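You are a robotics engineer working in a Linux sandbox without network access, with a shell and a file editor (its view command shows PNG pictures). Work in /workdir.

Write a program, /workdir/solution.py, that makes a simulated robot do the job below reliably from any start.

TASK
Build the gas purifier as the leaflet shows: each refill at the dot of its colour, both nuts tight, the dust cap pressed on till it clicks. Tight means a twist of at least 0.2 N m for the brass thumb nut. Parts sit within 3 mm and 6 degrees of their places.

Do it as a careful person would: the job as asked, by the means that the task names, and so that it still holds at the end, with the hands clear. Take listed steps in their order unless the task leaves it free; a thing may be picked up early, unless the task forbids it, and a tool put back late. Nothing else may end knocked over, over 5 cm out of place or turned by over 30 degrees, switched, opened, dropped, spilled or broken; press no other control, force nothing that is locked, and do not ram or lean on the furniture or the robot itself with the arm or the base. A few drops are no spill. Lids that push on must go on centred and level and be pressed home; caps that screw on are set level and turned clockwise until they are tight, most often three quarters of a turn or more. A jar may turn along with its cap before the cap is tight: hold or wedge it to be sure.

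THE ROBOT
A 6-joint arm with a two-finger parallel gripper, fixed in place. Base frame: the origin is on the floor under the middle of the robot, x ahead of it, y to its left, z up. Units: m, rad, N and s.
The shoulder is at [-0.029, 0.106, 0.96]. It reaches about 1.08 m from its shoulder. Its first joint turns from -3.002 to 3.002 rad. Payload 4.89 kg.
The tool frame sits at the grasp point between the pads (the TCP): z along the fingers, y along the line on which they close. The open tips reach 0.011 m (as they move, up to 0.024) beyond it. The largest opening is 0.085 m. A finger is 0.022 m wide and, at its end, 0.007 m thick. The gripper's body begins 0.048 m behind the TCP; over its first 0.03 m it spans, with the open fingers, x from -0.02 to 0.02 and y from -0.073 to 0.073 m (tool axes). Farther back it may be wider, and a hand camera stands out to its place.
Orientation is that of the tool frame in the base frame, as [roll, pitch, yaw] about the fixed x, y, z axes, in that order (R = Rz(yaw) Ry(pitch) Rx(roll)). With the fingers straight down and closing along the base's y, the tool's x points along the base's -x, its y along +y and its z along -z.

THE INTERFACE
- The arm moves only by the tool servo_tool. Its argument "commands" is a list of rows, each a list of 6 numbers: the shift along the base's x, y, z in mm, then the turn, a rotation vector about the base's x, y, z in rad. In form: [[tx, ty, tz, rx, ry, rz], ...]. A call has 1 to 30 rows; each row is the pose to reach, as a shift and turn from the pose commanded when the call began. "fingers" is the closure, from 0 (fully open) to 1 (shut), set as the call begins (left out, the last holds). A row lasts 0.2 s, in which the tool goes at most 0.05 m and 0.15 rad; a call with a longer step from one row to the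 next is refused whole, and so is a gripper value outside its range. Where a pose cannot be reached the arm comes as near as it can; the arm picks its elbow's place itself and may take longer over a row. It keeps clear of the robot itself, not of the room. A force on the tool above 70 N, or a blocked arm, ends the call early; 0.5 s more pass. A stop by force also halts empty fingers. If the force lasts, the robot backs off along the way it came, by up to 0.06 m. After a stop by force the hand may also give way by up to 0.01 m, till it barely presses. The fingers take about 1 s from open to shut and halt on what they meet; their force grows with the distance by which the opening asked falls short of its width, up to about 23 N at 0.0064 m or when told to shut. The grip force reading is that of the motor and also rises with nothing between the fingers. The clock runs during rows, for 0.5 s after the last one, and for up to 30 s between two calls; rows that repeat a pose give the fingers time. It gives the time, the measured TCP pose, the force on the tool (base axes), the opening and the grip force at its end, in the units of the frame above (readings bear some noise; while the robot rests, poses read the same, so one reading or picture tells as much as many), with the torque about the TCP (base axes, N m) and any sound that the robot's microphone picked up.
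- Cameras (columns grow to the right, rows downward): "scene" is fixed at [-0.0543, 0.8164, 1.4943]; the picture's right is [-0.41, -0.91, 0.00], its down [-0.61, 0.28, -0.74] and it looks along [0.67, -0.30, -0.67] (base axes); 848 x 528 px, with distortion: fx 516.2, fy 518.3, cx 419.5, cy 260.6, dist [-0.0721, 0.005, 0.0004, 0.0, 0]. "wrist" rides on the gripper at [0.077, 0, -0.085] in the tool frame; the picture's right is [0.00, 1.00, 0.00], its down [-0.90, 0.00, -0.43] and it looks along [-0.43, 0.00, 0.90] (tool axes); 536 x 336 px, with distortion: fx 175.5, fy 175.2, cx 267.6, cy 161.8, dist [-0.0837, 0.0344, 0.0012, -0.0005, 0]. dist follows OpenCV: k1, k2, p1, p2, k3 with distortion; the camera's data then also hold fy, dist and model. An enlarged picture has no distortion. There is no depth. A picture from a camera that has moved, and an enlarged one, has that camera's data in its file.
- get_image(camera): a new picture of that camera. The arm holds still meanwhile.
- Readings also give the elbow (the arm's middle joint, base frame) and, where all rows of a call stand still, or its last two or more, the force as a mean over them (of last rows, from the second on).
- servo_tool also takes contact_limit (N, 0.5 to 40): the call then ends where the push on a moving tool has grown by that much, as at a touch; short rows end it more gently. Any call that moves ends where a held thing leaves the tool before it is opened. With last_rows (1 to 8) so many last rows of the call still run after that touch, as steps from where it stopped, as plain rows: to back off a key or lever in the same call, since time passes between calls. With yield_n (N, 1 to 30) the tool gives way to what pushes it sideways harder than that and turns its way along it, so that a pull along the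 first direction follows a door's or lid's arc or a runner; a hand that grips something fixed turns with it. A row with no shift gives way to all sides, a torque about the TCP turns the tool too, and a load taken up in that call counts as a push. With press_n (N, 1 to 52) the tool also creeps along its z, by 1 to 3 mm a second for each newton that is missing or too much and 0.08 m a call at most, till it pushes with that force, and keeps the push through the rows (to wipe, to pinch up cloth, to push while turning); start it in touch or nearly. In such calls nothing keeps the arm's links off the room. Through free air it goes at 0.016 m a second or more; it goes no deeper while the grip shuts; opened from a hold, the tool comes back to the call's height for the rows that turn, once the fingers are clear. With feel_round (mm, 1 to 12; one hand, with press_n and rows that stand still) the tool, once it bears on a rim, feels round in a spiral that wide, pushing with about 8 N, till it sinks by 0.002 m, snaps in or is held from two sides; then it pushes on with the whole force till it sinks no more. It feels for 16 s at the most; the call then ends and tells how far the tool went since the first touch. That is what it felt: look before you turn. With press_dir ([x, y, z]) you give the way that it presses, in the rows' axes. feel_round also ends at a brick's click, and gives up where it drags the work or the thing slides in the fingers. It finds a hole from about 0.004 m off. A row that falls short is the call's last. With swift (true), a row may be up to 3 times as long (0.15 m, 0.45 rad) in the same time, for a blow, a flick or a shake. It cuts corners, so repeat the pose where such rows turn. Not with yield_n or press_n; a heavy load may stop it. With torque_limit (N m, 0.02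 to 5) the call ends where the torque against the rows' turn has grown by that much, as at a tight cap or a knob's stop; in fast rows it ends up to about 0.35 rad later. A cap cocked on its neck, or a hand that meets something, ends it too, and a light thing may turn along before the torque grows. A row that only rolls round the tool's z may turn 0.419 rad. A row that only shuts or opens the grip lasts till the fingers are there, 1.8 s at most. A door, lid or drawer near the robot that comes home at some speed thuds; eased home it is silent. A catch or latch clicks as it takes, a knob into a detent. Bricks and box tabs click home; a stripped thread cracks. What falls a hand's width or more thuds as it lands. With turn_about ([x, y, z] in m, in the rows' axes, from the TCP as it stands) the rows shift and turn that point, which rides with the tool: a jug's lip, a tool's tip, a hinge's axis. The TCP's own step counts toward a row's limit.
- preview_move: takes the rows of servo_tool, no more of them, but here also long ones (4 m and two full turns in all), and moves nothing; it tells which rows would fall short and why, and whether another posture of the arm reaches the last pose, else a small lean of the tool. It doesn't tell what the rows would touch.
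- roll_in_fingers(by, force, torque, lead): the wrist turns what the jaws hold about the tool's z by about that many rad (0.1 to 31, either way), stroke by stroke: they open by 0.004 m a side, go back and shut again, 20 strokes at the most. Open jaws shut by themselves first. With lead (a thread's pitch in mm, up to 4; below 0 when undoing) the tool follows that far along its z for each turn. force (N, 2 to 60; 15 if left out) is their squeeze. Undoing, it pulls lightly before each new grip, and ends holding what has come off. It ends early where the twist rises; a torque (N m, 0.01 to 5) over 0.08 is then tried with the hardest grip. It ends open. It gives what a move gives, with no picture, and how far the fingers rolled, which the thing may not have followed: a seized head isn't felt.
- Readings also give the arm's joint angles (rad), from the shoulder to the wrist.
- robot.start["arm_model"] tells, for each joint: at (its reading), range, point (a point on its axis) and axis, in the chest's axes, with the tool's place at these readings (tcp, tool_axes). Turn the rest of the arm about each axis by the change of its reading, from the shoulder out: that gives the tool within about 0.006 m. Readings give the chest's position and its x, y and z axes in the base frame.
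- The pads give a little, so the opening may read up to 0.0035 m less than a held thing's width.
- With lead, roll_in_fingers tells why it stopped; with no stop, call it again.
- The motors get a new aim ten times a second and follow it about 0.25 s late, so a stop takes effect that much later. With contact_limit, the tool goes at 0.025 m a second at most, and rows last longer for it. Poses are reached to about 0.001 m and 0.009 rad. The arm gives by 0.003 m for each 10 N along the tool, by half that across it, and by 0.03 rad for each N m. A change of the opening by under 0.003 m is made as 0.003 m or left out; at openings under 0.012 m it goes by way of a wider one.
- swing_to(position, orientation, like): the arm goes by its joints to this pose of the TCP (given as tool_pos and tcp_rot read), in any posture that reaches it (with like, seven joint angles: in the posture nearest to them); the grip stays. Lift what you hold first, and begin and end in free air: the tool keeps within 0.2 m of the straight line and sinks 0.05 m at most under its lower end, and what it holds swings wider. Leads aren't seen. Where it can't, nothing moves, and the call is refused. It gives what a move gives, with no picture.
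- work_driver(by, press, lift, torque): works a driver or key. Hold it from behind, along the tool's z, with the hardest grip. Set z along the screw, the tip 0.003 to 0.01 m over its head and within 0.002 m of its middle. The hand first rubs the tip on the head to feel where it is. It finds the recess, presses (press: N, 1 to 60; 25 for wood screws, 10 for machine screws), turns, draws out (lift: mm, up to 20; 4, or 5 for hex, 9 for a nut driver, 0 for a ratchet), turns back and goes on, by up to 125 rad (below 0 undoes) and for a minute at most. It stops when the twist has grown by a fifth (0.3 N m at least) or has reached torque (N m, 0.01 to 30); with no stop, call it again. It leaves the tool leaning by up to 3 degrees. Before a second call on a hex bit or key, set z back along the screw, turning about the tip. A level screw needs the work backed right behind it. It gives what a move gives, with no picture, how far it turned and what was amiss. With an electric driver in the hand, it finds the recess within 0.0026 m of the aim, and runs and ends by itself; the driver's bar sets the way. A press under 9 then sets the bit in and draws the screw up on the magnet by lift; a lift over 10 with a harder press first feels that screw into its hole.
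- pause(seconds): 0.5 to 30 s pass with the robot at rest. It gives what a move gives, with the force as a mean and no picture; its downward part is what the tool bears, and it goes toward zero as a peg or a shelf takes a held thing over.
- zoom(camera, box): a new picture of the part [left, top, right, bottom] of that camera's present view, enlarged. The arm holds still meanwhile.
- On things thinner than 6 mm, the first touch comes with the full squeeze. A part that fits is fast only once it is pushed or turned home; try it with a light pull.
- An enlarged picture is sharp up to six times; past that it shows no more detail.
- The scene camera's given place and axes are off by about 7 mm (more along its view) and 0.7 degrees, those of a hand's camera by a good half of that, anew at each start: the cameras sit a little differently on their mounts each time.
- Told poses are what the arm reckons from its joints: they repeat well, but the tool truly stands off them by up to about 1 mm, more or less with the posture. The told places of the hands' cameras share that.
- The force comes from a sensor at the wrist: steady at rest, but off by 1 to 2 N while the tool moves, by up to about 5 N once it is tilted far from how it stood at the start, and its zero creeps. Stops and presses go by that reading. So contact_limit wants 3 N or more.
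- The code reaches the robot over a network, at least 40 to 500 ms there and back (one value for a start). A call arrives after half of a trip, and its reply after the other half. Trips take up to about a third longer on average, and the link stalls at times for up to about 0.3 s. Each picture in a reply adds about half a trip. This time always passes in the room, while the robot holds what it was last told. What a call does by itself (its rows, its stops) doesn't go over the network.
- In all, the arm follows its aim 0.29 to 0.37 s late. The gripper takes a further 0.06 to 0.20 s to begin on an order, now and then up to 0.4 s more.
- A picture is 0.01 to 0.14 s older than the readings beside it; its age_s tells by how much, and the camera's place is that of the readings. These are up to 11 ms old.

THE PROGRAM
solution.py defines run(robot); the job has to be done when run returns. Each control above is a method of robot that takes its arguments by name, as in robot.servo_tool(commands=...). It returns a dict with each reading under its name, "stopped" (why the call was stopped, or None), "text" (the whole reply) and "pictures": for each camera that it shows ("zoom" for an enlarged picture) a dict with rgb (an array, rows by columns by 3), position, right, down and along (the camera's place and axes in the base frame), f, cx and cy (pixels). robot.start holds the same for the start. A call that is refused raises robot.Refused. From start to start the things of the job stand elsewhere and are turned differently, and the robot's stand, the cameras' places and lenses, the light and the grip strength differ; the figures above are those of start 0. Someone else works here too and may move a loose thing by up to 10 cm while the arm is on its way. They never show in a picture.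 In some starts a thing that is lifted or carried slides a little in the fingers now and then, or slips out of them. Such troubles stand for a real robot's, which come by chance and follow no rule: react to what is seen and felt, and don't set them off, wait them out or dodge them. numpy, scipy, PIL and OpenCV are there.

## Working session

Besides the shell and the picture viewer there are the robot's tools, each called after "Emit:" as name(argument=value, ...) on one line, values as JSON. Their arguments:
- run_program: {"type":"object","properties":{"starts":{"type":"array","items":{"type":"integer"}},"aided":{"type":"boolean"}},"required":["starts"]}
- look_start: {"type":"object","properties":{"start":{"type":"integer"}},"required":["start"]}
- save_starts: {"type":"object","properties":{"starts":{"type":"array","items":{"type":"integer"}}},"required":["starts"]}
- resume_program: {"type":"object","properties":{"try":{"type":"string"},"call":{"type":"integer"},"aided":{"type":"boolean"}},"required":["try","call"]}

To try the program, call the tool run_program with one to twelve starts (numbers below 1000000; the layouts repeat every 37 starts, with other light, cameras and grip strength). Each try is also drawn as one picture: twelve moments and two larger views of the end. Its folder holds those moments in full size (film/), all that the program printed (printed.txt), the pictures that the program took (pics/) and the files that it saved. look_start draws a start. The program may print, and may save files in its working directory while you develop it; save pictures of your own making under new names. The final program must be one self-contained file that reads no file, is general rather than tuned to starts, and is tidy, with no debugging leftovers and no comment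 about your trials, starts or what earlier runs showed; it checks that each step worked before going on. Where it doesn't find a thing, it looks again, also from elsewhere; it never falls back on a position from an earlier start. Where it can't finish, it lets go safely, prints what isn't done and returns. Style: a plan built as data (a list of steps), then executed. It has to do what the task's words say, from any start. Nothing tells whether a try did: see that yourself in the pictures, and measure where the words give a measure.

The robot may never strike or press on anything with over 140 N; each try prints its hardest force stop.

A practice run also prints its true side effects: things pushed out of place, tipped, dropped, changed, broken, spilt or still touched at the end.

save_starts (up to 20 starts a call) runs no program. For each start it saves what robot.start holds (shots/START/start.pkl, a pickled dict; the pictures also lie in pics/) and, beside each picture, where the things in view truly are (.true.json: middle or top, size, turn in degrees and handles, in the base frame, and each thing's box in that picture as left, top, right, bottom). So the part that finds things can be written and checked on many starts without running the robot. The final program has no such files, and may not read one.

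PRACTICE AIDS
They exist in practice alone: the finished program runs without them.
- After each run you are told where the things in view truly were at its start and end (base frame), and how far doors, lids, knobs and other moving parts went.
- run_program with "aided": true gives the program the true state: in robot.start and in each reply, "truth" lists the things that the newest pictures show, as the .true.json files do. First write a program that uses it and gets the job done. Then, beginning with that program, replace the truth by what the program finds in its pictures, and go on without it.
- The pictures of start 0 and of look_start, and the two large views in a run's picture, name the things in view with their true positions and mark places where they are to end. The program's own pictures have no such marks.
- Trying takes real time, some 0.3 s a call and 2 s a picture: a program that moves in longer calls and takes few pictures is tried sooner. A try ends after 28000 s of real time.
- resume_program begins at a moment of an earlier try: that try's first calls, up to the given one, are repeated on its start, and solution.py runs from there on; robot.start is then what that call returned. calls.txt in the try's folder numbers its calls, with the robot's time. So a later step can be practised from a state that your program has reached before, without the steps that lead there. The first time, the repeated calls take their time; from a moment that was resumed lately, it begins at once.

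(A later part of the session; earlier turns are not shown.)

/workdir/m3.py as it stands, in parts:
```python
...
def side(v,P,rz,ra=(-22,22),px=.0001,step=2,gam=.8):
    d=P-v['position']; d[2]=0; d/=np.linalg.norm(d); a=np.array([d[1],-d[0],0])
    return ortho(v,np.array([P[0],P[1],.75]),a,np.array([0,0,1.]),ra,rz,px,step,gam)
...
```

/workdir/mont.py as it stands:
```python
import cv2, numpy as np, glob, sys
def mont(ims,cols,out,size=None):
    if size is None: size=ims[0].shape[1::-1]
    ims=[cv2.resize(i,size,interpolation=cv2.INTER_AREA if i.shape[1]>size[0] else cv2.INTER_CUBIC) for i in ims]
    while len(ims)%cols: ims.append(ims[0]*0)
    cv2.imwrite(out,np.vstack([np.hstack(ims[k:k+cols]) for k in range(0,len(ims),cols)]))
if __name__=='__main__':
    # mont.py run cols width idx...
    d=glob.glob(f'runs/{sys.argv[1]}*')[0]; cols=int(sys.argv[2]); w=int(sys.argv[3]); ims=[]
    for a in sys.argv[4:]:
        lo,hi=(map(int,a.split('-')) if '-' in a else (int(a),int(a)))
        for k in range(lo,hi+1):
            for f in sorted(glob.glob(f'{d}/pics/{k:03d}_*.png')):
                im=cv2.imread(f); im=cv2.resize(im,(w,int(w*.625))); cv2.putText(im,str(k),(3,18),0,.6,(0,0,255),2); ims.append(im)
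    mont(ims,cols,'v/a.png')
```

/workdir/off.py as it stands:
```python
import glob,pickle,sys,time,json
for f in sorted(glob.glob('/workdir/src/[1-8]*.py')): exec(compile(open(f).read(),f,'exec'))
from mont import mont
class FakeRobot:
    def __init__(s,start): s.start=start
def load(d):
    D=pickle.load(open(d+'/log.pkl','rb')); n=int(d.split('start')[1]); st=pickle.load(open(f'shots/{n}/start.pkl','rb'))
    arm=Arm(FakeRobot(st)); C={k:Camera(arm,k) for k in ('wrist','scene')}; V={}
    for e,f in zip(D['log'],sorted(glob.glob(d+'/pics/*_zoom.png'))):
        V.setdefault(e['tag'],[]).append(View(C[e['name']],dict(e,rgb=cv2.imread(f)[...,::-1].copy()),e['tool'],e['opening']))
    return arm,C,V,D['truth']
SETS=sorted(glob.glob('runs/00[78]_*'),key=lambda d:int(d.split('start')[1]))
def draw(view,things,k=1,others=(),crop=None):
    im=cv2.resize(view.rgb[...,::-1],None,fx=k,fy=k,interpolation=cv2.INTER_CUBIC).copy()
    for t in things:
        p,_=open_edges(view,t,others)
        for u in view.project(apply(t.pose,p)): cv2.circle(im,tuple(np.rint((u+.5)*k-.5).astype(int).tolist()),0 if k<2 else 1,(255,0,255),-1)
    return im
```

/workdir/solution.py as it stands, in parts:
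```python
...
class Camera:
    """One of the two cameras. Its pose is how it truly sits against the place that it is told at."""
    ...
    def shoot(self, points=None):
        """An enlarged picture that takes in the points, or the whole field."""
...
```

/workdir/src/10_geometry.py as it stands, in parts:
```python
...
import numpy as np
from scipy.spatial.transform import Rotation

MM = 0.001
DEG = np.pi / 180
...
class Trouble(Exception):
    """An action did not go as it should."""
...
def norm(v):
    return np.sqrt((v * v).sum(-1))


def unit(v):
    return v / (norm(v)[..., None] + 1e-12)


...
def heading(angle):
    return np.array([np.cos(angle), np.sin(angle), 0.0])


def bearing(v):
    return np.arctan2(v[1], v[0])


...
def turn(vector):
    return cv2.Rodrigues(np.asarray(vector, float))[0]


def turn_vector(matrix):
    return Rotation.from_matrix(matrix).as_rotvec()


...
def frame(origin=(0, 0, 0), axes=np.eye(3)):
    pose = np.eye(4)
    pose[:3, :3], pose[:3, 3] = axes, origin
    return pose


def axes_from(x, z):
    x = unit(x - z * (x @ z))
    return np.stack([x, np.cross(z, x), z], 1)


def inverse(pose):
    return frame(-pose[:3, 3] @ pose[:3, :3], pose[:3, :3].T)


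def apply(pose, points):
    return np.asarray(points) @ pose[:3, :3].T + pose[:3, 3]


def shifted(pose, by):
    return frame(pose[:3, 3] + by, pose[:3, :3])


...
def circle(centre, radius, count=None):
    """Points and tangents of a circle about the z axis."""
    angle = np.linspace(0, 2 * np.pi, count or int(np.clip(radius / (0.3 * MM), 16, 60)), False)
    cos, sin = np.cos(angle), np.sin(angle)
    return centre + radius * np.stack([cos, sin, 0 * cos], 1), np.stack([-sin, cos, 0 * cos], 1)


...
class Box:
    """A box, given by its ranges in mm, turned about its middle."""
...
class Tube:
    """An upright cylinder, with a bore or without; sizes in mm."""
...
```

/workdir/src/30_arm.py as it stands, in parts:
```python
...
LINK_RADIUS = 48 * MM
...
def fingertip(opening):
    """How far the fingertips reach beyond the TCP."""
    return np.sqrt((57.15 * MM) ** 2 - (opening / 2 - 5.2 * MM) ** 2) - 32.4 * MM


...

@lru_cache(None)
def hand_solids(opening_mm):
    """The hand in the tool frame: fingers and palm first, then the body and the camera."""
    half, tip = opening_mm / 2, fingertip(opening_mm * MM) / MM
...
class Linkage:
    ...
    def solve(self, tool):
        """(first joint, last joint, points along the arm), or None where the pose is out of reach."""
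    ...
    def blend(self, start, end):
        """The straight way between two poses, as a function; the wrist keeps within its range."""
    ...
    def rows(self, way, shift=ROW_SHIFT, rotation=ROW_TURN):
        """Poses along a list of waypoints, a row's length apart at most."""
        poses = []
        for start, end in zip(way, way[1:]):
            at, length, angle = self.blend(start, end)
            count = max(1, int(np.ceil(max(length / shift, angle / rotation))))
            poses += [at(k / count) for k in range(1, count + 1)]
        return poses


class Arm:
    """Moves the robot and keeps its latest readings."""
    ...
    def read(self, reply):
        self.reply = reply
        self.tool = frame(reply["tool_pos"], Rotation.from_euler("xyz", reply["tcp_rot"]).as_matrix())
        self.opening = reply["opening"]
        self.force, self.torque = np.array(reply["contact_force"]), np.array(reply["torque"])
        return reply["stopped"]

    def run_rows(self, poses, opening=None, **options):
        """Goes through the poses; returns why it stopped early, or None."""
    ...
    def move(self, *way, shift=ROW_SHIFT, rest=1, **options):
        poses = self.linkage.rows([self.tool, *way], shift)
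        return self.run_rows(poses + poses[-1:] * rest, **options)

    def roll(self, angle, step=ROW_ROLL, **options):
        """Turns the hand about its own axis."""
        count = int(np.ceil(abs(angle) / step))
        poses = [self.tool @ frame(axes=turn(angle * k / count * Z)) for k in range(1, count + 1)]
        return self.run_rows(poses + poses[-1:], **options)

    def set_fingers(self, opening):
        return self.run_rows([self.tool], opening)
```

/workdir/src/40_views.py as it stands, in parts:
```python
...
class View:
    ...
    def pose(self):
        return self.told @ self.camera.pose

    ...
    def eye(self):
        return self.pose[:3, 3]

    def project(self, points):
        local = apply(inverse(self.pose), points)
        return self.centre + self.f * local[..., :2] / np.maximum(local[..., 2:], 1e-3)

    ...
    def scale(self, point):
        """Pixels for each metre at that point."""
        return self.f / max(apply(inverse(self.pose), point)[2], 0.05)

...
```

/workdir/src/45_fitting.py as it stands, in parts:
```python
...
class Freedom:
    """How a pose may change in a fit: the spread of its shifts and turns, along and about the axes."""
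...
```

View /workdir/v/a.png

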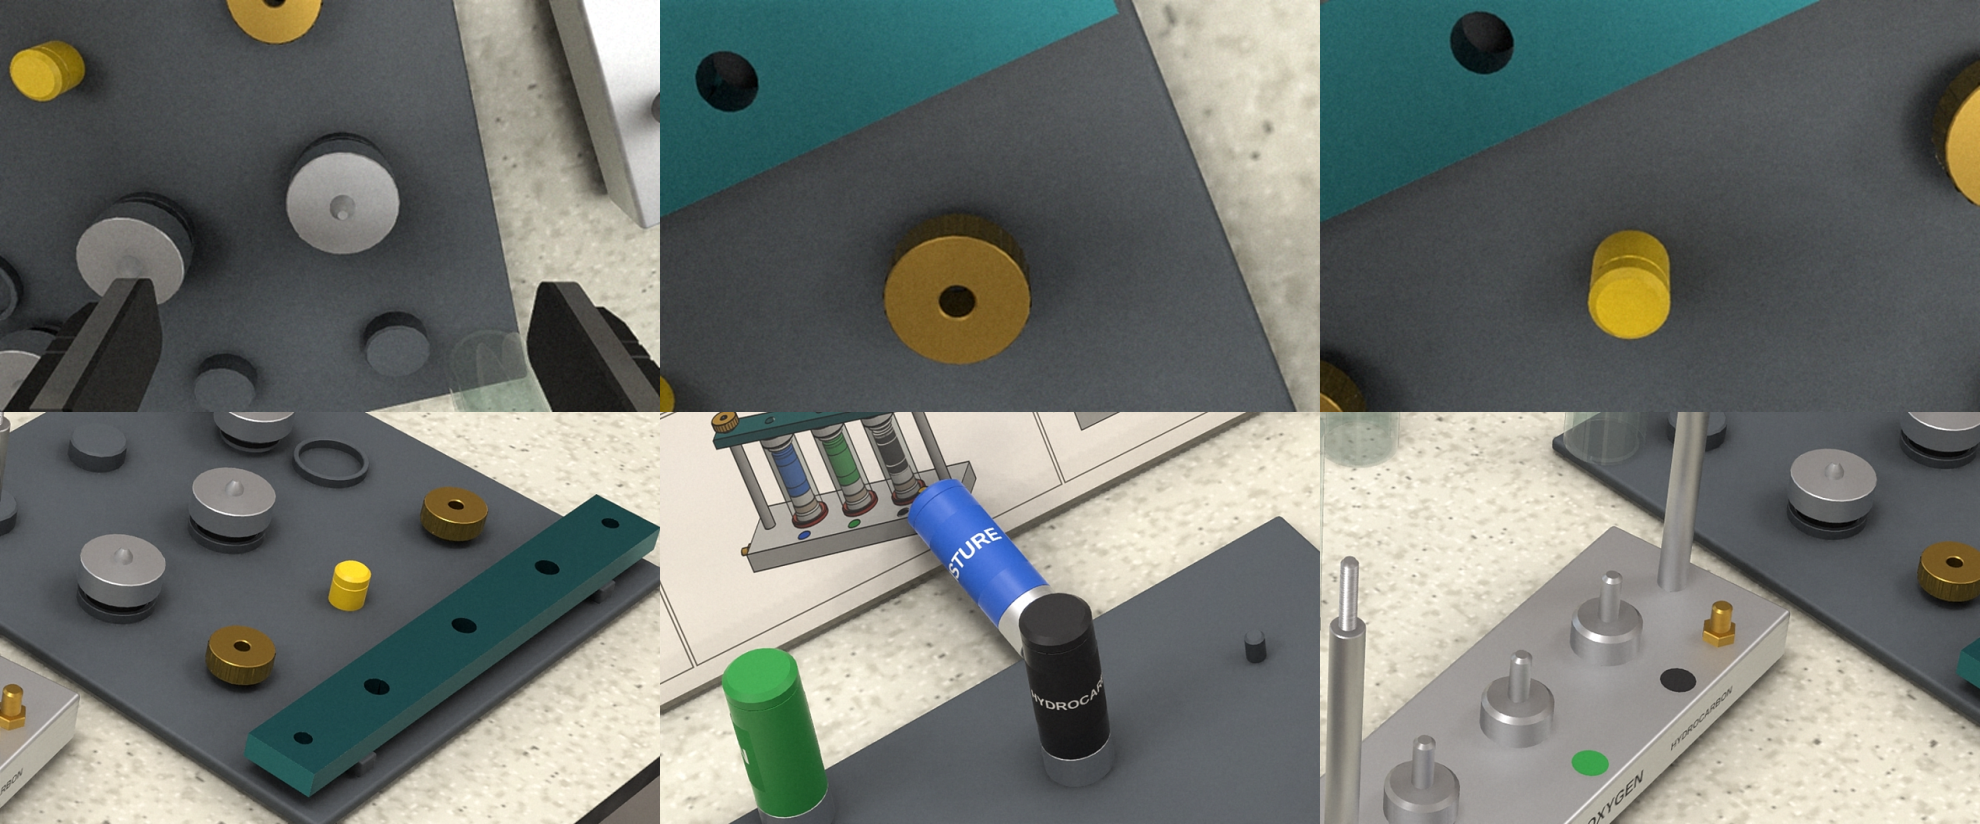

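```bash
cd /workdir && cat > src/20_things.py <<'E'


# ---------------------------------------------------------------------------------------------
# The things on the bench
# ---------------------------------------------------------------------------------------------

PLAIN = np.eye(3) / np.sqrt(3)
FLOOR_SLACK = 9 * MM


@dataclass(frozen=True)
class Hold:
    """How a part is gripped from above, in mm and degrees."""
    width: float
    pinch: float            # the height on its axis that lies between the pads
    bite: float             # how far the fingertips reach past that
    tilt: float             # how far the hand may lean
    squeeze: float = 85     # by how much the opening asked falls short of the width


@dataclass(eq=False)
class Kind:
    """A sort of thing. Its frame has the origin under its middle and z upward, as it is built in."""
    name: str
    solids: list
    hold: Hold = None
    drawn: list = None
    marks: list = ()
    channels: np.ndarray = field(default_factory=lambda: PLAIN)
    clear: bool = False
    either_end: bool = False
    round: bool = True

    @cached_property
    def corners(self):
        return np.concatenate([solid.corners for solid in self.solids])

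    @cached_property
    def middle(self):
        return (self.corners.min(0) + self.corners.max(0)) / 2

    @cached_property
    def extent(self):
        return norm(self.corners - self.middle).max()

    @cached_property
    def height(self):
        return self.corners[:, 2].max()

    @cached_property
    def skin(self):
        return np.concatenate([solid.skin(5 * MM) for solid in self.solids])

    def distance(self, points):
        return np.min([solid.distance(points) for solid in self.solids], 0)

    def edges(self, eye):
        solids = self.solids if self.drawn is None else self.drawn
        return [edge for solid in solids for edge in solid.edges(eye)] + list(self.marks)


@dataclass(eq=False)
class Thing:
    kind: Kind
    pose: np.ndarray
    built_in: bool = False

    @property
    def middle(self):
        return apply(self.pose, self.kind.middle)

    @property
    def corners(self):
        return apply(self.pose, self.kind.corners)

    def near_line(self, other, eye):
        ray = unit(other.middle - eye)
        return norm(np.cross(self.middle - eye, ray)) < self.kind.extent + other.kind.extent


def rim(x, y, z, radius):
    return circle(np.array([x, y, z]) * MM, radius * MM, 40)


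PLATE, BOSS_TOP, SPIGOT_TOP, STUD_TOP = 25, 38.5, 59.5, 175
COLUMNS, ROW, PORT = (-60, 0, 60), 34, (92, 2)
DOTS = np.array([(x, 0, PLATE) for x in COLUMNS]) * MM
POSTS = [solid for x in (-108, 108)
         for solid in (Tube(6, (PLATE, 146), (x, ROW)), Tube(3, (146, STUD_TOP), (x, ROW)))]
BOSSES = [solid for x in COLUMNS for solid in (Tube(13.7, (PLATE, BOSS_TOP - 2), (x, ROW)),
                                               Tube(4, (BOSS_TOP - 2, SPIGOT_TOP), (x, ROW)))]
BASE = Kind("base", [Box((-124, 124), (-12, 74), (0, PLATE)), Tube(6, (PLATE, 41), PORT),
                     Box((-141, -124), (24, 38), (5, 19)), *POSTS, *BOSSES],
            drawn=[], marks=[rim(x, 0, PLATE, 6.75) for x in COLUMNS], round=False)

CAP = Kind("dust cap", [Tube(7.5, (0, 15))], Hold(15, 10, 5, 15))
RING = Kind("seal ring", [Tube(20, (0, 5), bore=14.5)], Hold(40, 2.5, 2, 0), either_end=True)
FRIT = Kind("frit", [Tube(12, (0, 9), bore=4.6)], Hold(24, 5, 3.5, 5), either_end=True)
REFILLS = [Kind(f"{colour} refill", [Tube(12, (0, 15)), Tube(12, (15, 71))], Hold(24, 60, 10, 15))
           for colour in ("blue", "green", "black")]
SLEEVE = Kind("sleeve", [Tube(18, (0, 103), bore=15)], Hold(36, 91, 10, 15), clear=True, either_end=True)
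HEAD = Kind("sleeve head", [Tube(14, (0, 8)), Tube(18, (8, 20)), Tube(3, (20, 27))], Hold(36, 14, 4, 5),
            drawn=[Tube(18, (8, 20))])
BAR = Kind("clamp bar", [Box((-122, 122), (-15, 15), (0, 12))], Hold(30, 6, 4, 0), round=False,
           marks=[rim(x, 0, 12, 3.5 if abs(x) > 100 else 5) for x in (-108, *COLUMNS, 108)])
NUT = Kind("thumb nut", [Tube(6, (0, 4)), Tube(14, (4, 14), bore=3.3)], Hold(28, 9, 4, 0),
           drawn=[Tube(14, (4, 14), bore=3.3)])
E
python3 - <<'E'
exec(open('/workdir/off.py').read())
# heights check: free plate z, with bosses/spigot tops as marks
import numpy as np
cal=pickle.load(open('v/cal.pkl','rb'))
R=[]
for d in SETS:
    arm,C,V,T=load(d); C['wrist'].pose,C['scene'].pose,bp=cal[d]
    row=[]
    for (x,y,z,r) in [(0,34,59.5,3.0),(0,34,38.5,11.7),(92,2,41,3.2)]:
        t=Thing(Kind('m',[Tube(.1,(0,.1))],drawn=[],marks=[rim(0,0,0,r)]),bp@frame(np.array([x,y,z])*MM))
        sh=fit(V['cal'],[t],[Freedom(t,(.002,.002,.003,0,0,0),t.middle)],1.5*MM)
        row+=list((inverse(bp)@t.pose)[:3,3]*1000)+[sh]
    R.append(row)
print(np.round(R,1)); print(np.round(np.median(R,0),2))
E
```

```text
[[ 0.3 34.7 60.3  0.6  0.  34.  38.9  0.9 91.3  2.  42.3  0.8]
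 [-0.  33.4 60.3  0.6 -0.2 34.  38.5  0.8 92.1  2.5 40.6  0.7]
 [-0.6 34.5 59.6  0.6 -0.  33.9 38.8  0.9 92.3  1.8 41.6  0.7]
 [-0.2 34.6 60.2  0.6 -0.  33.9 38.8  0.9 92.2  2.2 41.3  0.6]
 [ 0.3 33.1 60.   0.6  0.1 34.  38.8  0.9 92.5  2.4 40.2  0.7]
 [-0.3 34.5 60.3  0.6  0.1 33.9 38.8  0.9 92.5  2.4 40.2  0.7]
 [-0.7 34.2 60.   0.6  0.1 33.9 38.4  0.8 91.1  1.9 41.7  0.6]
 [-0.  34.7 60.5  0.7  0.  33.9 38.7  0.9 91.1  1.6 42.5  0.7]
 [-0.6 33.1 60.   0.6  0.  34.  38.9  0.9 92.9  2.  39.5  0.8]
 [ 0.2 34.5 60.1  0.6 -0.1 33.8 39.1  0.7 91.7  2.6 41.9  0.8]
 [ 0.3 33.1 60.2  0.6 -0.  34.  38.8  0.9 91.5  1.7 43.4  0.7]
 [ 0.3 33.6 59.4  0.6  0.1 34.2 38.6  0.8 92.3  1.8 41.   0.8]
 [ 0.3 33.3 59.7  0.5  0.1 34.  38.9  0.8 92.4  2.4 40.7  0.6]
 [-0.6 34.3 60.5  0.6  0.1 33.8 39.1  0.7 92.   2.  41.8  0.7]]
[-2.000e-02  3.423e+01  6.019e+01  6.100e-01  1.000e-02  3.395e+01
  3.882e+01  8.600e-01  9.214e+01  2.000e+00  4.145e+01  7.000e-01]
```

```bash
cd /workdir && python3 - <<'E'
s=open('src/20_things.py').read()
s=s.replace("PLATE, BOSS_TOP, SPIGOT_TOP, STUD_TOP = 25, 38.5, 59.5, 175","PLATE, BOSS_TOP, SPIGOT_TOP, STUD_TOP = 26, 40, 61, 175").replace("Tube(6, (PLATE, 41), PORT)","Tube(6, (PLATE, 42), PORT)")
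open('src/20_things.py','w').write(s)
s=open('src/10_geometry.py').read()
s=s.replace("from scipy.spatial.transform import Rotation","from scipy import ndimage\nfrom scipy.spatial.transform import Rotation")
open('src/10_geometry.py','w').write(s)
E
cat > src/50_planning.py <<'E'


# ---------------------------------------------------------------------------------------------
# Choosing grips and ways
# ---------------------------------------------------------------------------------------------

FIELD_CORNER, FIELD_CELL = np.array([-87, -105, -222]) * MM, 3 * MM
PLAY = 5 * MM               # between each open finger and the part
AMPLE = 16 * MM             # more room than this is no better
CARRY_HEIGHT = 0.19         # above the bench top


@lru_cache(None)
def hand_field(opening_mm):
    points = FIELD_CORNER + FIELD_CELL * np.moveaxis(np.indices((74, 71, 94)), 0, -1)
    return np.min([solid.distance(points) for solid in hand_solids(opening_mm)], 0).astype(np.float32)


def hand_distance(opening, points):
    """The distance of points in the tool frame from the hand; exact up to 0.03 m."""
    cells = (points.reshape(-1, 3) - FIELD_CORNER) / FIELD_CELL
    field_ = hand_field(2 * round(opening / MM / 2))
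    return ndimage.map_coordinates(field_, cells.T, order=1, mode="nearest").reshape(points.shape[:-1])


def open_width(kind):
    return kind.hold.width * MM + 2 * PLAY


def top_grip(kind, tilt):
    """The tool's pose in the part's frame, coming from its top."""
    hold = kind.hold
    axes = turn(tilt * DEG * Y) @ axes_from(X, -Z)
    return frame(hold.pinch * MM * Z - (fingertip(hold.width * MM) - hold.bite * MM) * axes[:, 2], axes)


def side_grip(kind, tilt, pinch):
    """The tool's pose in the part's frame, with the pads' leading corners across its side."""
    width = kind.hold.width * MM
    axes = turn(tilt * DEG * Y) @ axes_from(X, -Z)
    inward = np.sign(axes[0, 2]) * X
    corner = np.array([11 * MM * np.sign(np.round(axes[:, 0] @ inward, 3)), 0, fingertip(width)])
    return frame(pinch * Z + min(width / 2 - 2.5 * MM, 12 * MM) * inward - axes @ corner, axes)


def spins(kind, pose):
    """The poses that look the same as this one."""
    ends = [pose]
    if kind.either_end:
        ends.append(pose @ frame(kind.height * Z, turn(np.pi * X)))
    if not kind.round:
        return [end @ frame(axes=turn(angle * Z)) for end in ends for angle in (0, np.pi)]
    steep = abs(pose[2, 2]) > 0.85
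    first = 0 if steep else bearing(pose[2, :3])
    angles = np.arange(0, 360, 10 if steep else 180) * DEG
    return [end @ frame(axes=turn((first + angle) * Z)) for end in ends for angle in angles]


@dataclass
class Carry:
    """One grip on a part, from where it is taken to where it is let go."""
    taken: np.ndarray
    grip: np.ndarray
    left: np.ndarray
    cost: float


class Bench:
    """What stands on the bench, and which poses and ways that leaves free."""

    def __init__(self, linkage, top):
        self.linkage, self.top = linkage, top
        self.things = []
        self.clutter = np.zeros((0, 3))

    def obstacles(self, but=None):
        """Points on all things, with the slack allowed at each: the fingers may come close to floors."""
        points, slack = [np.zeros((0, 3))], [np.zeros(0)]
        for thing in self.things:
            if thing is not but:
                skin = apply(thing.pose, thing.kind.skin)
                points.append(skin)
                floor = self.top + (PLATE + 2) * MM if thing.kind is BASE else self.top + 9 * MM
                slack.append(FLOOR_SLACK * (skin[:, 2] < floor))
        return np.concatenate(points), np.concatenate(slack)

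    def room(self, tools, opening, obstacles):
        """The least room that the hand and the arm have in any of these poses."""
        points, slack = obstacles
        hand = np.concatenate([apply(tool, hand_corners(round(opening / MM))) for tool in tools])
        least = hand[:, 2].min() - self.top + FLOOR_SLACK
        postures = [self.linkage.solve(tool) for tool in tools]
        if least < FLOOR_SLACK or not all(postures):
            return -1.0
        near = ((points > hand.min(0) - 30 * MM) & (points < hand.max(0) + 30 * MM)).all(1)
        if near.any():
            gaps = hand_distance(opening, np.stack([apply(inverse(tool), points[near]) for tool in tools]))
            least = min(least, (gaps + slack[near] * (gaps > -0.5 * MM)).min())
        arm = np.concatenate([posture[2] for posture in postures])
        high = points[points[:, 2] > arm[:, 2].min() - LINK_RADIUS - 30 * MM][::3]
        least = min(least, arm[:, 2].min() - LINK_RADIUS - self.top)
        return min(least, norm(arm[:, None] - high).min() - LINK_RADIUS) if len(high) else least

    def strain(self, tool, opening, obstacles, rise):
        """How awkward it is to come to this pose and to leave it, along the fingers and upward."""
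        if tool[2, 2] > -0.45 or not self.linkage.solve(tool):
            return np.inf
        tools = [tool @ frame(-back * MM * Z) for back in (0, 15, 35, 60)]
        tools += [shifted(tool, up * Z) for up in np.arange(20 * MM, rise, 25 * MM)]
        room = self.room(tools, opening, obstacles)
        if room < 1.5 * MM:
            return np.inf
        first, last, _ = self.linkage.solve(tool)
        crowd = (hand_distance(opening, apply(inverse(tool), self.clutter)) < 8 * MM).sum()
        return 10 * max(1 - room / AMPLE, 0) ** 2 + 0.3 * np.sqrt(crowd) + 0.1 * last ** 2

    def best_carry(self, part, grips, places, liking=lambda tool: 0):
        """The least awkward of the grips with which the part can be taken and left at one of the places."""
        opening, obstacles, best = open_width(part.kind), self.obstacles(part), None

        def easiest(poses, grip, extra):
            costs = [self.strain(pose @ grip, opening, obstacles, self.top + CARRY_HEIGHT - pose[2, 3])
                     + extra(pose @ grip) for pose in poses]
            return poses[np.argmin(costs)], min(costs)

        for grip, cost in sorted(grips, key=lambda pair: pair[1]):
            if best and cost >= best.cost:
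                break
            if hand_distance(opening, apply(inverse(grip), part.kind.skin)).min() < 2 * MM:
                continue
            taken, taking = easiest(spins(part.kind, part.pose), grip, lambda tool: 0)
            if cost + taking < (best.cost if best else np.inf):
                left, leaving = easiest(places, grip, liking)
                if cost + taking + leaving < (best.cost if best else np.inf):
                    best = Carry(taken, grip, left, cost + taking + leaving)
        return best

    def route(self, start, end, opening, load=None, grip=None):
        """Waypoints up, across and down, as low as leaves room; the load rides in the grip."""
        obstacles = self.obstacles(load)

        def lifted(tool, height):
            points = apply(tool, hand_corners(round(opening / MM)))
            if load:
                points = np.concatenate([points, apply(tool @ inverse(grip), load.kind.corners)])
            return shifted(tool, max(self.top + height - points[:, 2].min(), 0) * Z)

        def free(way):
            for tool in self.linkage.rows(way, 25 * MM, 0.2):
                if self.room([tool], opening, obstacles) < 10 * MM:
                    return False
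                if load and load.kind.distance(apply(grip @ inverse(tool), obstacles[0])).min() < 10 * MM:
                    return False
            return True

        for height in CARRY_HEIGHT + np.array([0, 0.04, 0.08, 0.13]):
            a, b = lifted(start, height), lifted(end, height)
            middle = self.linkage.blend(a, b)[0](0.5)
            outward = unit((middle[:3, 3] - self.linkage.root) * [1, 1, 0])
            for way in [a, b], *([a, shifted(middle, by * outward), b] for by in (-0.08, -0.18, 0.12)):
                if free(way):
                    return way + [end]
        raise Trouble("there is no free way for the arm")
E
python3 - <<'E'
s=open('/workdir/src/30_arm.py').read()
s=s.replace('''@lru_cache(None)
def hand_skin(opening_mm):
    return np.concatenate([solid.skin(6 * MM) for solid in hand_solids(opening_mm)])''','''@lru_cache(None)
def hand_corners(opening_mm):
    return np.concatenate([solid.corners for solid in hand_solids(opening_mm)])''')
s=s.replace('''        for start, end in zip(way, way[1:]):
            at, length, angle = self.blend(start, end)
            count = max(1, int(np.ceil(max(length / shift, angle / rotation))))
            poses += [at(k / count) for k in range(1, count + 1)]
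        return poses''','''        for start, end in zip(way, way[1:]):
            at, length, angle = self.blend(start, end)
            count = int(np.ceil(max(length / shift, angle / rotation) - 1e-6))
            poses += [at(k / count) for k in range(1, count + 1)]
        return poses or way[-1:]''')
open('/workdir/src/30_arm.py','w').write(s)
E
cat > src/70_builder.py <<'E'


# ---------------------------------------------------------------------------------------------
# Handling the parts
# ---------------------------------------------------------------------------------------------

@dataclass(frozen=True)
class Step:
    """A part and its seat on the base, in mm."""
    title: str
    kind: Kind
    seat: tuple
    entry: float            # the height at which it first meets what it goes on
    finish: str = "lay"


def padded(points, by):
    return np.concatenate([points + by * step for step in (X, -X, Y, -Y)])


class Builder:
    def __init__(self, robot):
        self.robot, self.arm = robot, Arm(robot)
        self.wrist, self.scene = Camera(self.arm, "wrist"), Camera(self.arm, "scene")
        self.bench = self.base = self.load = self.grip = None

    def travel(self, tool, opening=None):
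        way = self.bench.route(self.arm.tool, tool, max(self.arm.opening, opening or 0), self.load, self.grip)
        self.go(*way, opening=opening)

    def go(self, *way, **options):
        stopped = self.arm.move(*way, **options)
        if stopped:
            raise Trouble(stopped)

    def settle(self, tool):
        for _ in range(3):
            self.go(tool, shift=15 * MM)
            miss = inverse(tool) @ self.arm.tool
            log("settle", miss[:3, 3] / MM, turn_vector(miss[:3, :3]) / MM)
            if norm(miss[:2, 3]) < 0.2 * MM and norm(turn_vector(miss[:3, :3])) < 0.003:
                return

    def find_base(self):
        base = self.base
        view = self.wrist.shoot(padded(apply(base.pose, DOTS), 15 * MM))
        before = base.pose
        others = self.bench.things
        share = fit([view], [base], [Freedom(base, (0.003, 0.003, 0.002, 0, 0, 0.03), base.middle)], 2.5 * MM, others)
        log("base", share, (inverse(before) @ base.pose)[:3, 3] / MM, bearing((inverse(before) @ base.pose)[:3, 0]) / MM, view=view, things=[base])
        for thing in self.bench.things:
            if thing.built_in:
                thing.pose = base.pose @ inverse(before) @ thing.pose

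    def measure_load(self):
        part, tool = self.load, self.arm.tool
        part.pose = before = tool @ inverse(self.grip)
        view = self.wrist.shoot(padded(part.corners, 6 * MM))
        about = tool[:3, 3] + (fingertip(self.arm.opening) - 5 * MM) * tool[:3, 2]
        share = fit([view], [part], [Freedom(part, (0.002, 0.001, 0.001, 0.01, 0.03, 0.01), about, tool[:3, :3])], 2 * MM)
        self.grip = inverse(part.pose) @ tool
        log("load", share, (part.pose - before)[:3, 3] @ tool[:3, :3] / MM, turn_vector(part.pose[:3, :3] @ before[:3, :3].T) @ tool[:3, :3] / MM, view=view, things=[part])

    def pick(self, part, carry):
        opening = open_width(part.kind)
        part.pose = carry.taken
        tool = part.pose @ carry.grip
        deep = fingertip(opening) - apply(inverse(tool), part.corners)[:, 2].min()
        back = frame(-(min(deep, 30 * MM) + 20 * MM) * Z)
        self.travel(tool @ back, opening)
        view = self.wrist.shoot(padded(part.corners, 10 * MM))
        spread = (0.003, 0.003, 0.0005, 0, 0, 0 if part.kind.round else 0.03)
        share = fit([view], [part], [Freedom(part, spread, part.middle)], 3 * MM, self.bench.things)
        log("part", share, (part.pose - carry.taken)[:3, 3] / MM, view=view, things=[part])
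        tool = part.pose @ carry.grip
        self.go(tool @ frame(-(min(deep, 30 * MM) + 4 * MM) * Z), rest=0)
        log("down", self.arm.move(tool, contact_limit=5), (inverse(tool) @ self.arm.tool)[:3, 3] / MM)
        hold = part.kind.hold
        self.arm.set_fingers((hold.width - hold.squeeze) * MM)
        log("grip", self.arm.opening / MM, self.arm.reply["grasp_force"], self.arm.force)
        self.load, self.grip = part, inverse(part.pose) @ self.arm.tool
        self.measure_load()
        self.go(shifted(self.arm.tool, 15 * MM * Z), shift=8 * MM, rest=0)

    def let_go(self):
        part = self.load
        part.pose = self.arm.tool @ inverse(self.grip)
        self.arm.set_fingers(open_width(part.kind))
        self.load = None
        self.go(self.arm.tool @ frame(-45 * MM * Z), shift=20 * MM)

    def build_in(self, part, step):
        seat = frame(np.array(step.seat) * MM)
        tilts = np.arange(-part.kind.hold.tilt, part.kind.hold.tilt + 1, 5)
        grips = [(top_grip(part.kind, tilt), (tilt / 12) ** 2) for tilt in tilts]
        places = [pose for pose in spins(part.kind, self.base.pose @ seat) if pose[2, 2] > 0]
        carry = self.bench.best_carry(part, grips, places, lambda tool: 1.5 * (1 + tool[:3, 0] @ self.base.pose[:3, 1]))
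        if not carry:
            raise Trouble("no grip")
        seat = inverse(self.base.pose) @ carry.left
        log("carry", carry.cost, np.arcsin(carry.grip[0, 2]) / DEG, bearing((seat @ carry.grip)[:3, 0]) / DEG)
        self.pick(part, carry)

        def at(height):
            return shifted(self.base.pose @ seat, (height - step.seat[2]) * MM * Z) @ self.grip

        self.travel(at(step.entry + 12))
        self.measure_load()
        self.find_base()
        self.settle(at(step.entry + 3))
        if SHOW: self.measure_load()
        stopped = self.arm.move(at(step.seat[2] - 2), shift=5 * MM, contact_limit=5)
        log("insert", stopped, (inverse(self.base.pose @ seat) @ self.arm.tool @ inverse(self.grip))[:3, 3] / MM, self.arm.force, self.arm.torque)
        if step.finish == "press":
            for force in (15, 25, 35):
                self.arm.run_rows([self.arm.tool] * 8, press_n=force, press_dir=[0, 0, -1])
                log("press", self.arm.reply["text"], (inverse(self.base.pose @ seat) @ self.arm.tool @ inverse(self.grip))[:3, 3] / MM)
                if "click" in self.arm.reply["text"]:
                    break
            self.measure_load()
        if step.finish == "screw":
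            for _ in range(4):
                self.arm.read(self.robot.roll_in_fingers(by=31, lead=1.0, torque=0.28))
                log("roll", self.arm.reply["text"], (inverse(self.base.pose @ seat) @ self.arm.tool @ inverse(self.grip))[:3, 3] / MM)
                if "twist" in self.arm.reply["text"]:
                    break
        self.let_go()
        part.built_in = True
        view = self.wrist.shoot(padded(part.corners, 10 * MM))
        share = fit([view], [part], [Freedom(part, (0.002, 0.002, 0.002, 0.02, 0.02, 0 if part.kind.round else 0.02), part.middle)], 2 * MM, self.bench.things)
        log("check", share, (inverse(self.base.pose @ seat) @ part.pose)[:3, 3] / MM, view=view, things=[part])
E
cat > src/80_plan.py <<'E'


# ---------------------------------------------------------------------------------------------
# The plan
# ---------------------------------------------------------------------------------------------

COLOURS = ("blue", "green", "black")
PLAN = [
    Step("dust cap on the port", CAP, (*PORT, 31), 42, "press"),
    *(Step(f"seal ring at the {c} dot", RING, (x, ROW, PLATE), SPIGOT_TOP) for c, x in zip(COLOURS, COLUMNS)),
    *(Step(f"frit at the {c} dot", FRIT, (x, ROW, BOSS_TOP), SPIGOT_TOP) for c, x in zip(COLOURS, COLUMNS)),
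    *(Step(f"{kind.name} at its dot", kind, (x, ROW, 49), SPIGOT_TOP) for kind, x in zip(REFILLS, COLUMNS)),
    *(Step(f"sleeve at the {c} dot", SLEEVE, (x, ROW, 31), 121) for c, x in zip(COLOURS, COLUMNS)),
    *(Step(f"head at the {c} dot", HEAD, (x, ROW, 126), 134) for c, x in zip(COLOURS, COLUMNS)),
    Step("clamp bar", BAR, (0, ROW, 146), STUD_TOP),
    *(Step(f"thumb nut at the {c} end", NUT, (x, ROW, 158), STUD_TOP, "screw")
      for c, x in (("blue", -108), ("black", 108))),
]
E
cat > src/dev_log.py <<'E'


import pickle, time
LOG=[]; TRUTH={}; SHOW=True; ROBOT=[None]; VIEWS=[]
_shoot=Camera.shoot
def _logged(self,points=None):
    v=_shoot(self,points); v.index=len(VIEWS)
    VIEWS.append(dict(name=self.name,tool=v.tool,opening=self.arm.opening,position=v.told[:3,3],right=v.told[:3,0],down=v.told[:3,1],along=v.told[:3,2],f=v.f,cx=v.centre[0],cy=v.centre[1]))
    return v
Camera.shoot=_logged
LOGF=[None]
def log(tag,*a,view=None,things=()):
    def f(x):
        if isinstance(x,np.ndarray): return '['+' '.join('%.2f'%y for y in x.ravel())+']'
        return '%.2f'%x if isinstance(x,(float,np.floating)) else str(x).replace('\n',' | ')
    if LOGF[0] is None: LOGF[0]=open('log.txt','w')
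    t=ROBOT[0].arm.reply['t'] if ROBOT[0] else 0
    LOGF[0].write('%6.1f %s%s %s\n'%(t,tag,'' if view is None else '#%d'%view.index,' '.join(map(f,a)))); LOGF[0].flush()
    if view is not None: LOG.append(dict(tag=tag,view=view.index,cam=view.camera.pose,things=[(t.kind.name,t.pose) for t in things],all=[(t.kind.name,t.pose) for t in ROBOT[0].bench.things] if ROBOT[0] and ROBOT[0].bench else []))
def dump(robot):
    pickle.dump(dict(log=LOG,views=VIEWS,truth=TRUTH,start=robot.start),open('log.pkl','wb'))
E
cat > src/dev_aided.py <<'E'

NAMES={'yellow dust cap':CAP,'red seal ring':RING,'bronze frit':FRIT,'blue moisture refill':REFILLS[0],'green oxygen refill':REFILLS[1],'black hydrocarbon refill':REFILLS[2],'clear sleeve':SLEEVE,'sleeve head':HEAD,'teal clamp bar':BAR,'brass thumb nut':NUT}
class Spy:
    def __init__(s,r): s.r=r; s.start=r.start; s.Refused=r.Refused; s.note(r.start)
    def note(s,rep):
        for t in rep.get('truth') or []:
            L=TRUTH.setdefault(t['name'],[])
            if all(norm(np.array(t['centre'])-o['centre'])>.01 for o in L): L.append(t)
    def __getattr__(s,k):
        def call(**a):
            rep=getattr(s.r,k)(**a)
            if s.open: s.note(rep)
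            return rep
        return call
    open=True
def aided_survey(B):
    arm,W=B.arm,B.wrist; T=TRUTH
    b=T['purifier base'][0]; B0=frame(np.r_[b['centre'][:2],.75],turn(b['yaw']*DEG*Z))@frame([.008,-.031,0])
    B.bench=Bench(arm.linkage,.75); B.base=base=Thing(BASE,B0); B.bench.things.append(base)
    R=[np.array(t['centre']) for t in T['red seal ring']]; M=frame(np.r_[R[1][:2],.75],axes_from(R[2]-R[0],Z))
    dots=apply(B0,[[x,y,.025] for x in (-.09,.09) for y in (-.03,.03)]); G=apply(B0,[0,0,.025])
    def aim(target,az,lean,dist,off):
        ray=-(np.sin(lean)*heading(az)+np.cos(lean)*Z); tilt=lean+off-25.5*DEG
        z=-(np.sin(tilt)*heading(az)+np.cos(tilt)*Z); A=axes_from(heading(az),z)
        return frame(target-dist*ray-A@W.mount[:3,3],A)
    home=bearing(G-arm.linkage.root)+np.pi; V=[]
    arm.move(frame(G+[0,0,.21],axes_from(heading(home+110*DEG),-Z)),rest=3); V.append(W.shoot(dots))
    for k in range(2):
        arm.roll(110*DEG); V.append(W.shoot(dots))
    for az,lean in ((home-60*DEG,40),(home+40*DEG,-2)):
        arm.move(aim(G,az,lean*DEG,.36,0),rest=3); V.append(W.shoot(dots))
    def seen(v):
        l,a,bb=v.colours; px=[]
        for k,m in enumerate([bb-a>.4,(a<-.25)&(bb<-.2),l<-.7]):
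            n,lab,st,c=cv2.connectedComponentsWithStats(m.astype(np.uint8)); p=v.project(apply(B0,DOTS[k])); s=v.scale(B0[:3,3])
            j=[j for j in range(1,n) if .3<st[j,4]/(np.pi*(s*.00675)**2)<1.5 and norm(c[j]-p)<s*.03]
            px.append(c[j[0]] if j else p*np.nan)
        return np.array(px)
    obs=[(v,seen(v)) for v in V]
    fr=lambda:[Freedom(W,(.005,)*3+(.01,)*3,np.zeros(3)),Freedom(base,(.02,.02,.02,0,0,.1),base.middle)]
    solve(lambda:np.nan_to_num(np.concatenate([(v.project(apply(base.pose,DOTS))-o).ravel() for v,o in obs])),fr(),np.zeros(10),lambda m:1/(1+(m/5)**2),6)
    sh=fit(V,[base],fr(),1*MM)
    log('cal',sh,base.pose[2,3]*1000,W.pose[:3,3]/MM,turn_vector(W.pose[:3,:3])/MM)
    for v in V: log('calview',view=v,things=[base])
    P=apply(M,[.58,.05,0]); arm.move(aim(P,bearing(P-arm.linkage.root)+np.pi,20*DEG,.36,0)); W.shoot(apply(M,[[u,v,0] for u in (.42,.74) for v in (-.1,.2)]))
    B.robot.open=False
    for name,kind in NAMES.items():
        for t in T.get(name,[]):
            yaw=t['yaw']*DEG
            if t['tilt']>45: A=axes_from(Z,heading(yaw+np.pi/2))
            else: A=turn(yaw*Z)
            if kind is BAR: log('bar',t)
            B.bench.things.append(Thing(kind,frame(np.array(t['centre'])-A@kind.middle,A)))
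    log('things',[t.kind.name for t in B.bench.things])
def run(robot):
    spy=Spy(robot); B=ROBOT[0]=Builder(spy)
    try:
        aided_survey(B)
        for step in PLAN:
            log('=====',step.title)
            part=next(t for t in B.bench.things if t.kind is step.kind and not t.built_in)
            B.build_in(part,step)
    except Exception as e:
        import traceback; traceback.print_exc()
    dump(robot)
E
cat > build.sh <<'E'
#!/bin/bash
cd /workdir; cat src/[1-8]*.py "$@" > solution.py; python3 -c "import ast;ast.parse(open('solution.py').read())"
E
chmod +x build.sh; ./build.sh src/dev_log.py src/dev_aided.py; python3 - <<'E'
exec(open('/workdir/off.py').read())
st=pickle.load(open('shots/0/start.pkl','rb')); arm=Arm(FakeRobot(st)); b=Bench(arm.linkage,.75)
base=Thing(BASE,frame([.66,.5,.75],turn(-.8*Z))); b.things.append(base)
for step in PLAN:
    t=time.time(); part=Thing(step.kind,frame([.45,.7,.765],turn(.3*Z))); b.things.append(part)
    seat=frame(np.array(step.seat)*MM); tilts = np.arange(-part.kind.hold.tilt, part.kind.hold.tilt + 1, 5)
    grips = [(top_grip(part.kind, tilt), (tilt / 12) ** 2) for tilt in tilts]
    places = [pose for pose in spins(part.kind, base.pose @ seat) if pose[2, 2] > 0]
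    c=b.best_carry(part, grips, places, lambda tool: 1.5 * (1 + tool[:3, 0] @ base.pose[:3, 1]))
    if not c: print(step.title,None); part.pose=base.pose@seat; continue
    t1=time.time(); w=b.route(c.taken@c.grip,shifted(c.left@c.grip,.03*Z),step.kind.hold.width*MM,part,c.grip)
    print(step.title,round(c.cost,2),np.round(np.arcsin(c.grip[0,2])/DEG),np.round(bearing((inverse(base.pose)@c.left@c.grip)[:3,0])/DEG),round(b.room([c.left@c.grip],open_width(step.kind),b.obstacles(part))*1000,1),round(t1-t,1),round(time.time()-t1,1),len(w))
    part.pose=c.left
E
```

```text
dust cap on the port 4.74 -10.0 -70.0 6.0 4.8 2.3 3
seal ring at the blue dot 3.73 0.0 -140.0 7.0 2.2 3.0 3
seal ring at the green dot 1.36 0.0 -130.0 11.0 0.8 0.0 3
seal ring at the black dot 3.7 0.0 -40.0 7.2 0.7 0.0 3
frit at the blue dot 4.59 0.0 -130.0 5.6 3.7 0.0 3
frit at the green dot 4.22 0.0 -90.0 5.6 1.4 0.0 3
frit at the black dot 4.58 0.0 -130.0 5.6 1.3 0.0 3
blue refill at its dot 0.82 5.0 -140.0 14.8 1.5 0.0 3
green refill at its dot 0.01 0.0 -90.0 17.5 0.3 0.0 3
black refill at its dot 0.8 0.0 -150.0 16.7 1.3 0.0 3
sleeve at the blue dot 1.53 5.0 -130.0 11.0 3.7 0.0 3
sleeve at the green dot 1.35 0.0 -130.0 11.0 1.6 0.0 3
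sleeve at the black dot 1.52 -5.0 -130.0 11.0 1.8 0.0 3
head at the blue dot 4.07 5.0 -110.0 6.1 0.8 2.1 3
head at the green dot 3.97 0.0 -120.0 6.2 0.8 0.1 3
head at the black dot 4.15 0.0 -130.0 6.2 1.0 0.1 3
clamp bar 7.49 0.0 180.0 3.8 0.0 2.3 3
thumb nut at the blue end 3.9 0.0 -90.0 6.0 1.5 1.9 3
thumb nut at the black end 3.91 0.0 -90.0 6.0 0.2 0.1 3
```

```bash
cd /workdir && python3 - <<'E'
s=open('src/50_planning.py').read()
a=s.index('    def obstacles('); b=s.index('    def strain(')
s=s[:a]+'''    def obstacles(self, but=None):
        return np.concatenate([apply(thing.pose, thing.kind.skin) for thing in self.things if thing is not but])

    def room(self, tools, opening, obstacles, beneath=0.3 * MM):
        """The least room that hand and arm have in these poses; what lies farther beneath them is no matter."""
        hand = np.concatenate([apply(tool, hand_corners(round(opening / MM))) for tool in tools])
        low, high = hand.min(0) - [30 * MM, 30 * MM, beneath], hand.max(0) + 30 * MM
        postures = [self.linkage.solve(tool) for tool in tools]
        if low[2] < self.top or not all(postures):
            return -1.0
        near = obstacles[((obstacles > low) & (obstacles < high)).all(1)]
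        gaps = hand_distance(opening, np.stack([apply(inverse(tool), near) for tool in tools]))
        arm = np.concatenate([posture[2] for posture in postures])
        tall = obstacles[obstacles[:, 2] > arm[:, 2].min() - LINK_RADIUS - 30 * MM][::3]
        reach = min(arm[:, 2].min() - self.top, norm(arm[:, None] - tall).min(initial=1))
        return min(gaps.min(initial=1), reach - LINK_RADIUS)

'''+s[b:]
s=s.replace("if self.room([tool], opening, obstacles) < 10 * MM:","if self.room([tool], opening, obstacles, 10 * MM) < 10 * MM:").replace("obstacles[0])).min()","obstacles)).min()")
open('src/50_planning.py','w').write(s)
s=open('src/20_things.py').read()
s=s.replace("FLOOR_SLACK = 9 * MM\n","")
open('src/20_things.py','w').write(s)
E
./build.sh src/dev_log.py src/dev_aided.py
```

```text
(no output)
```

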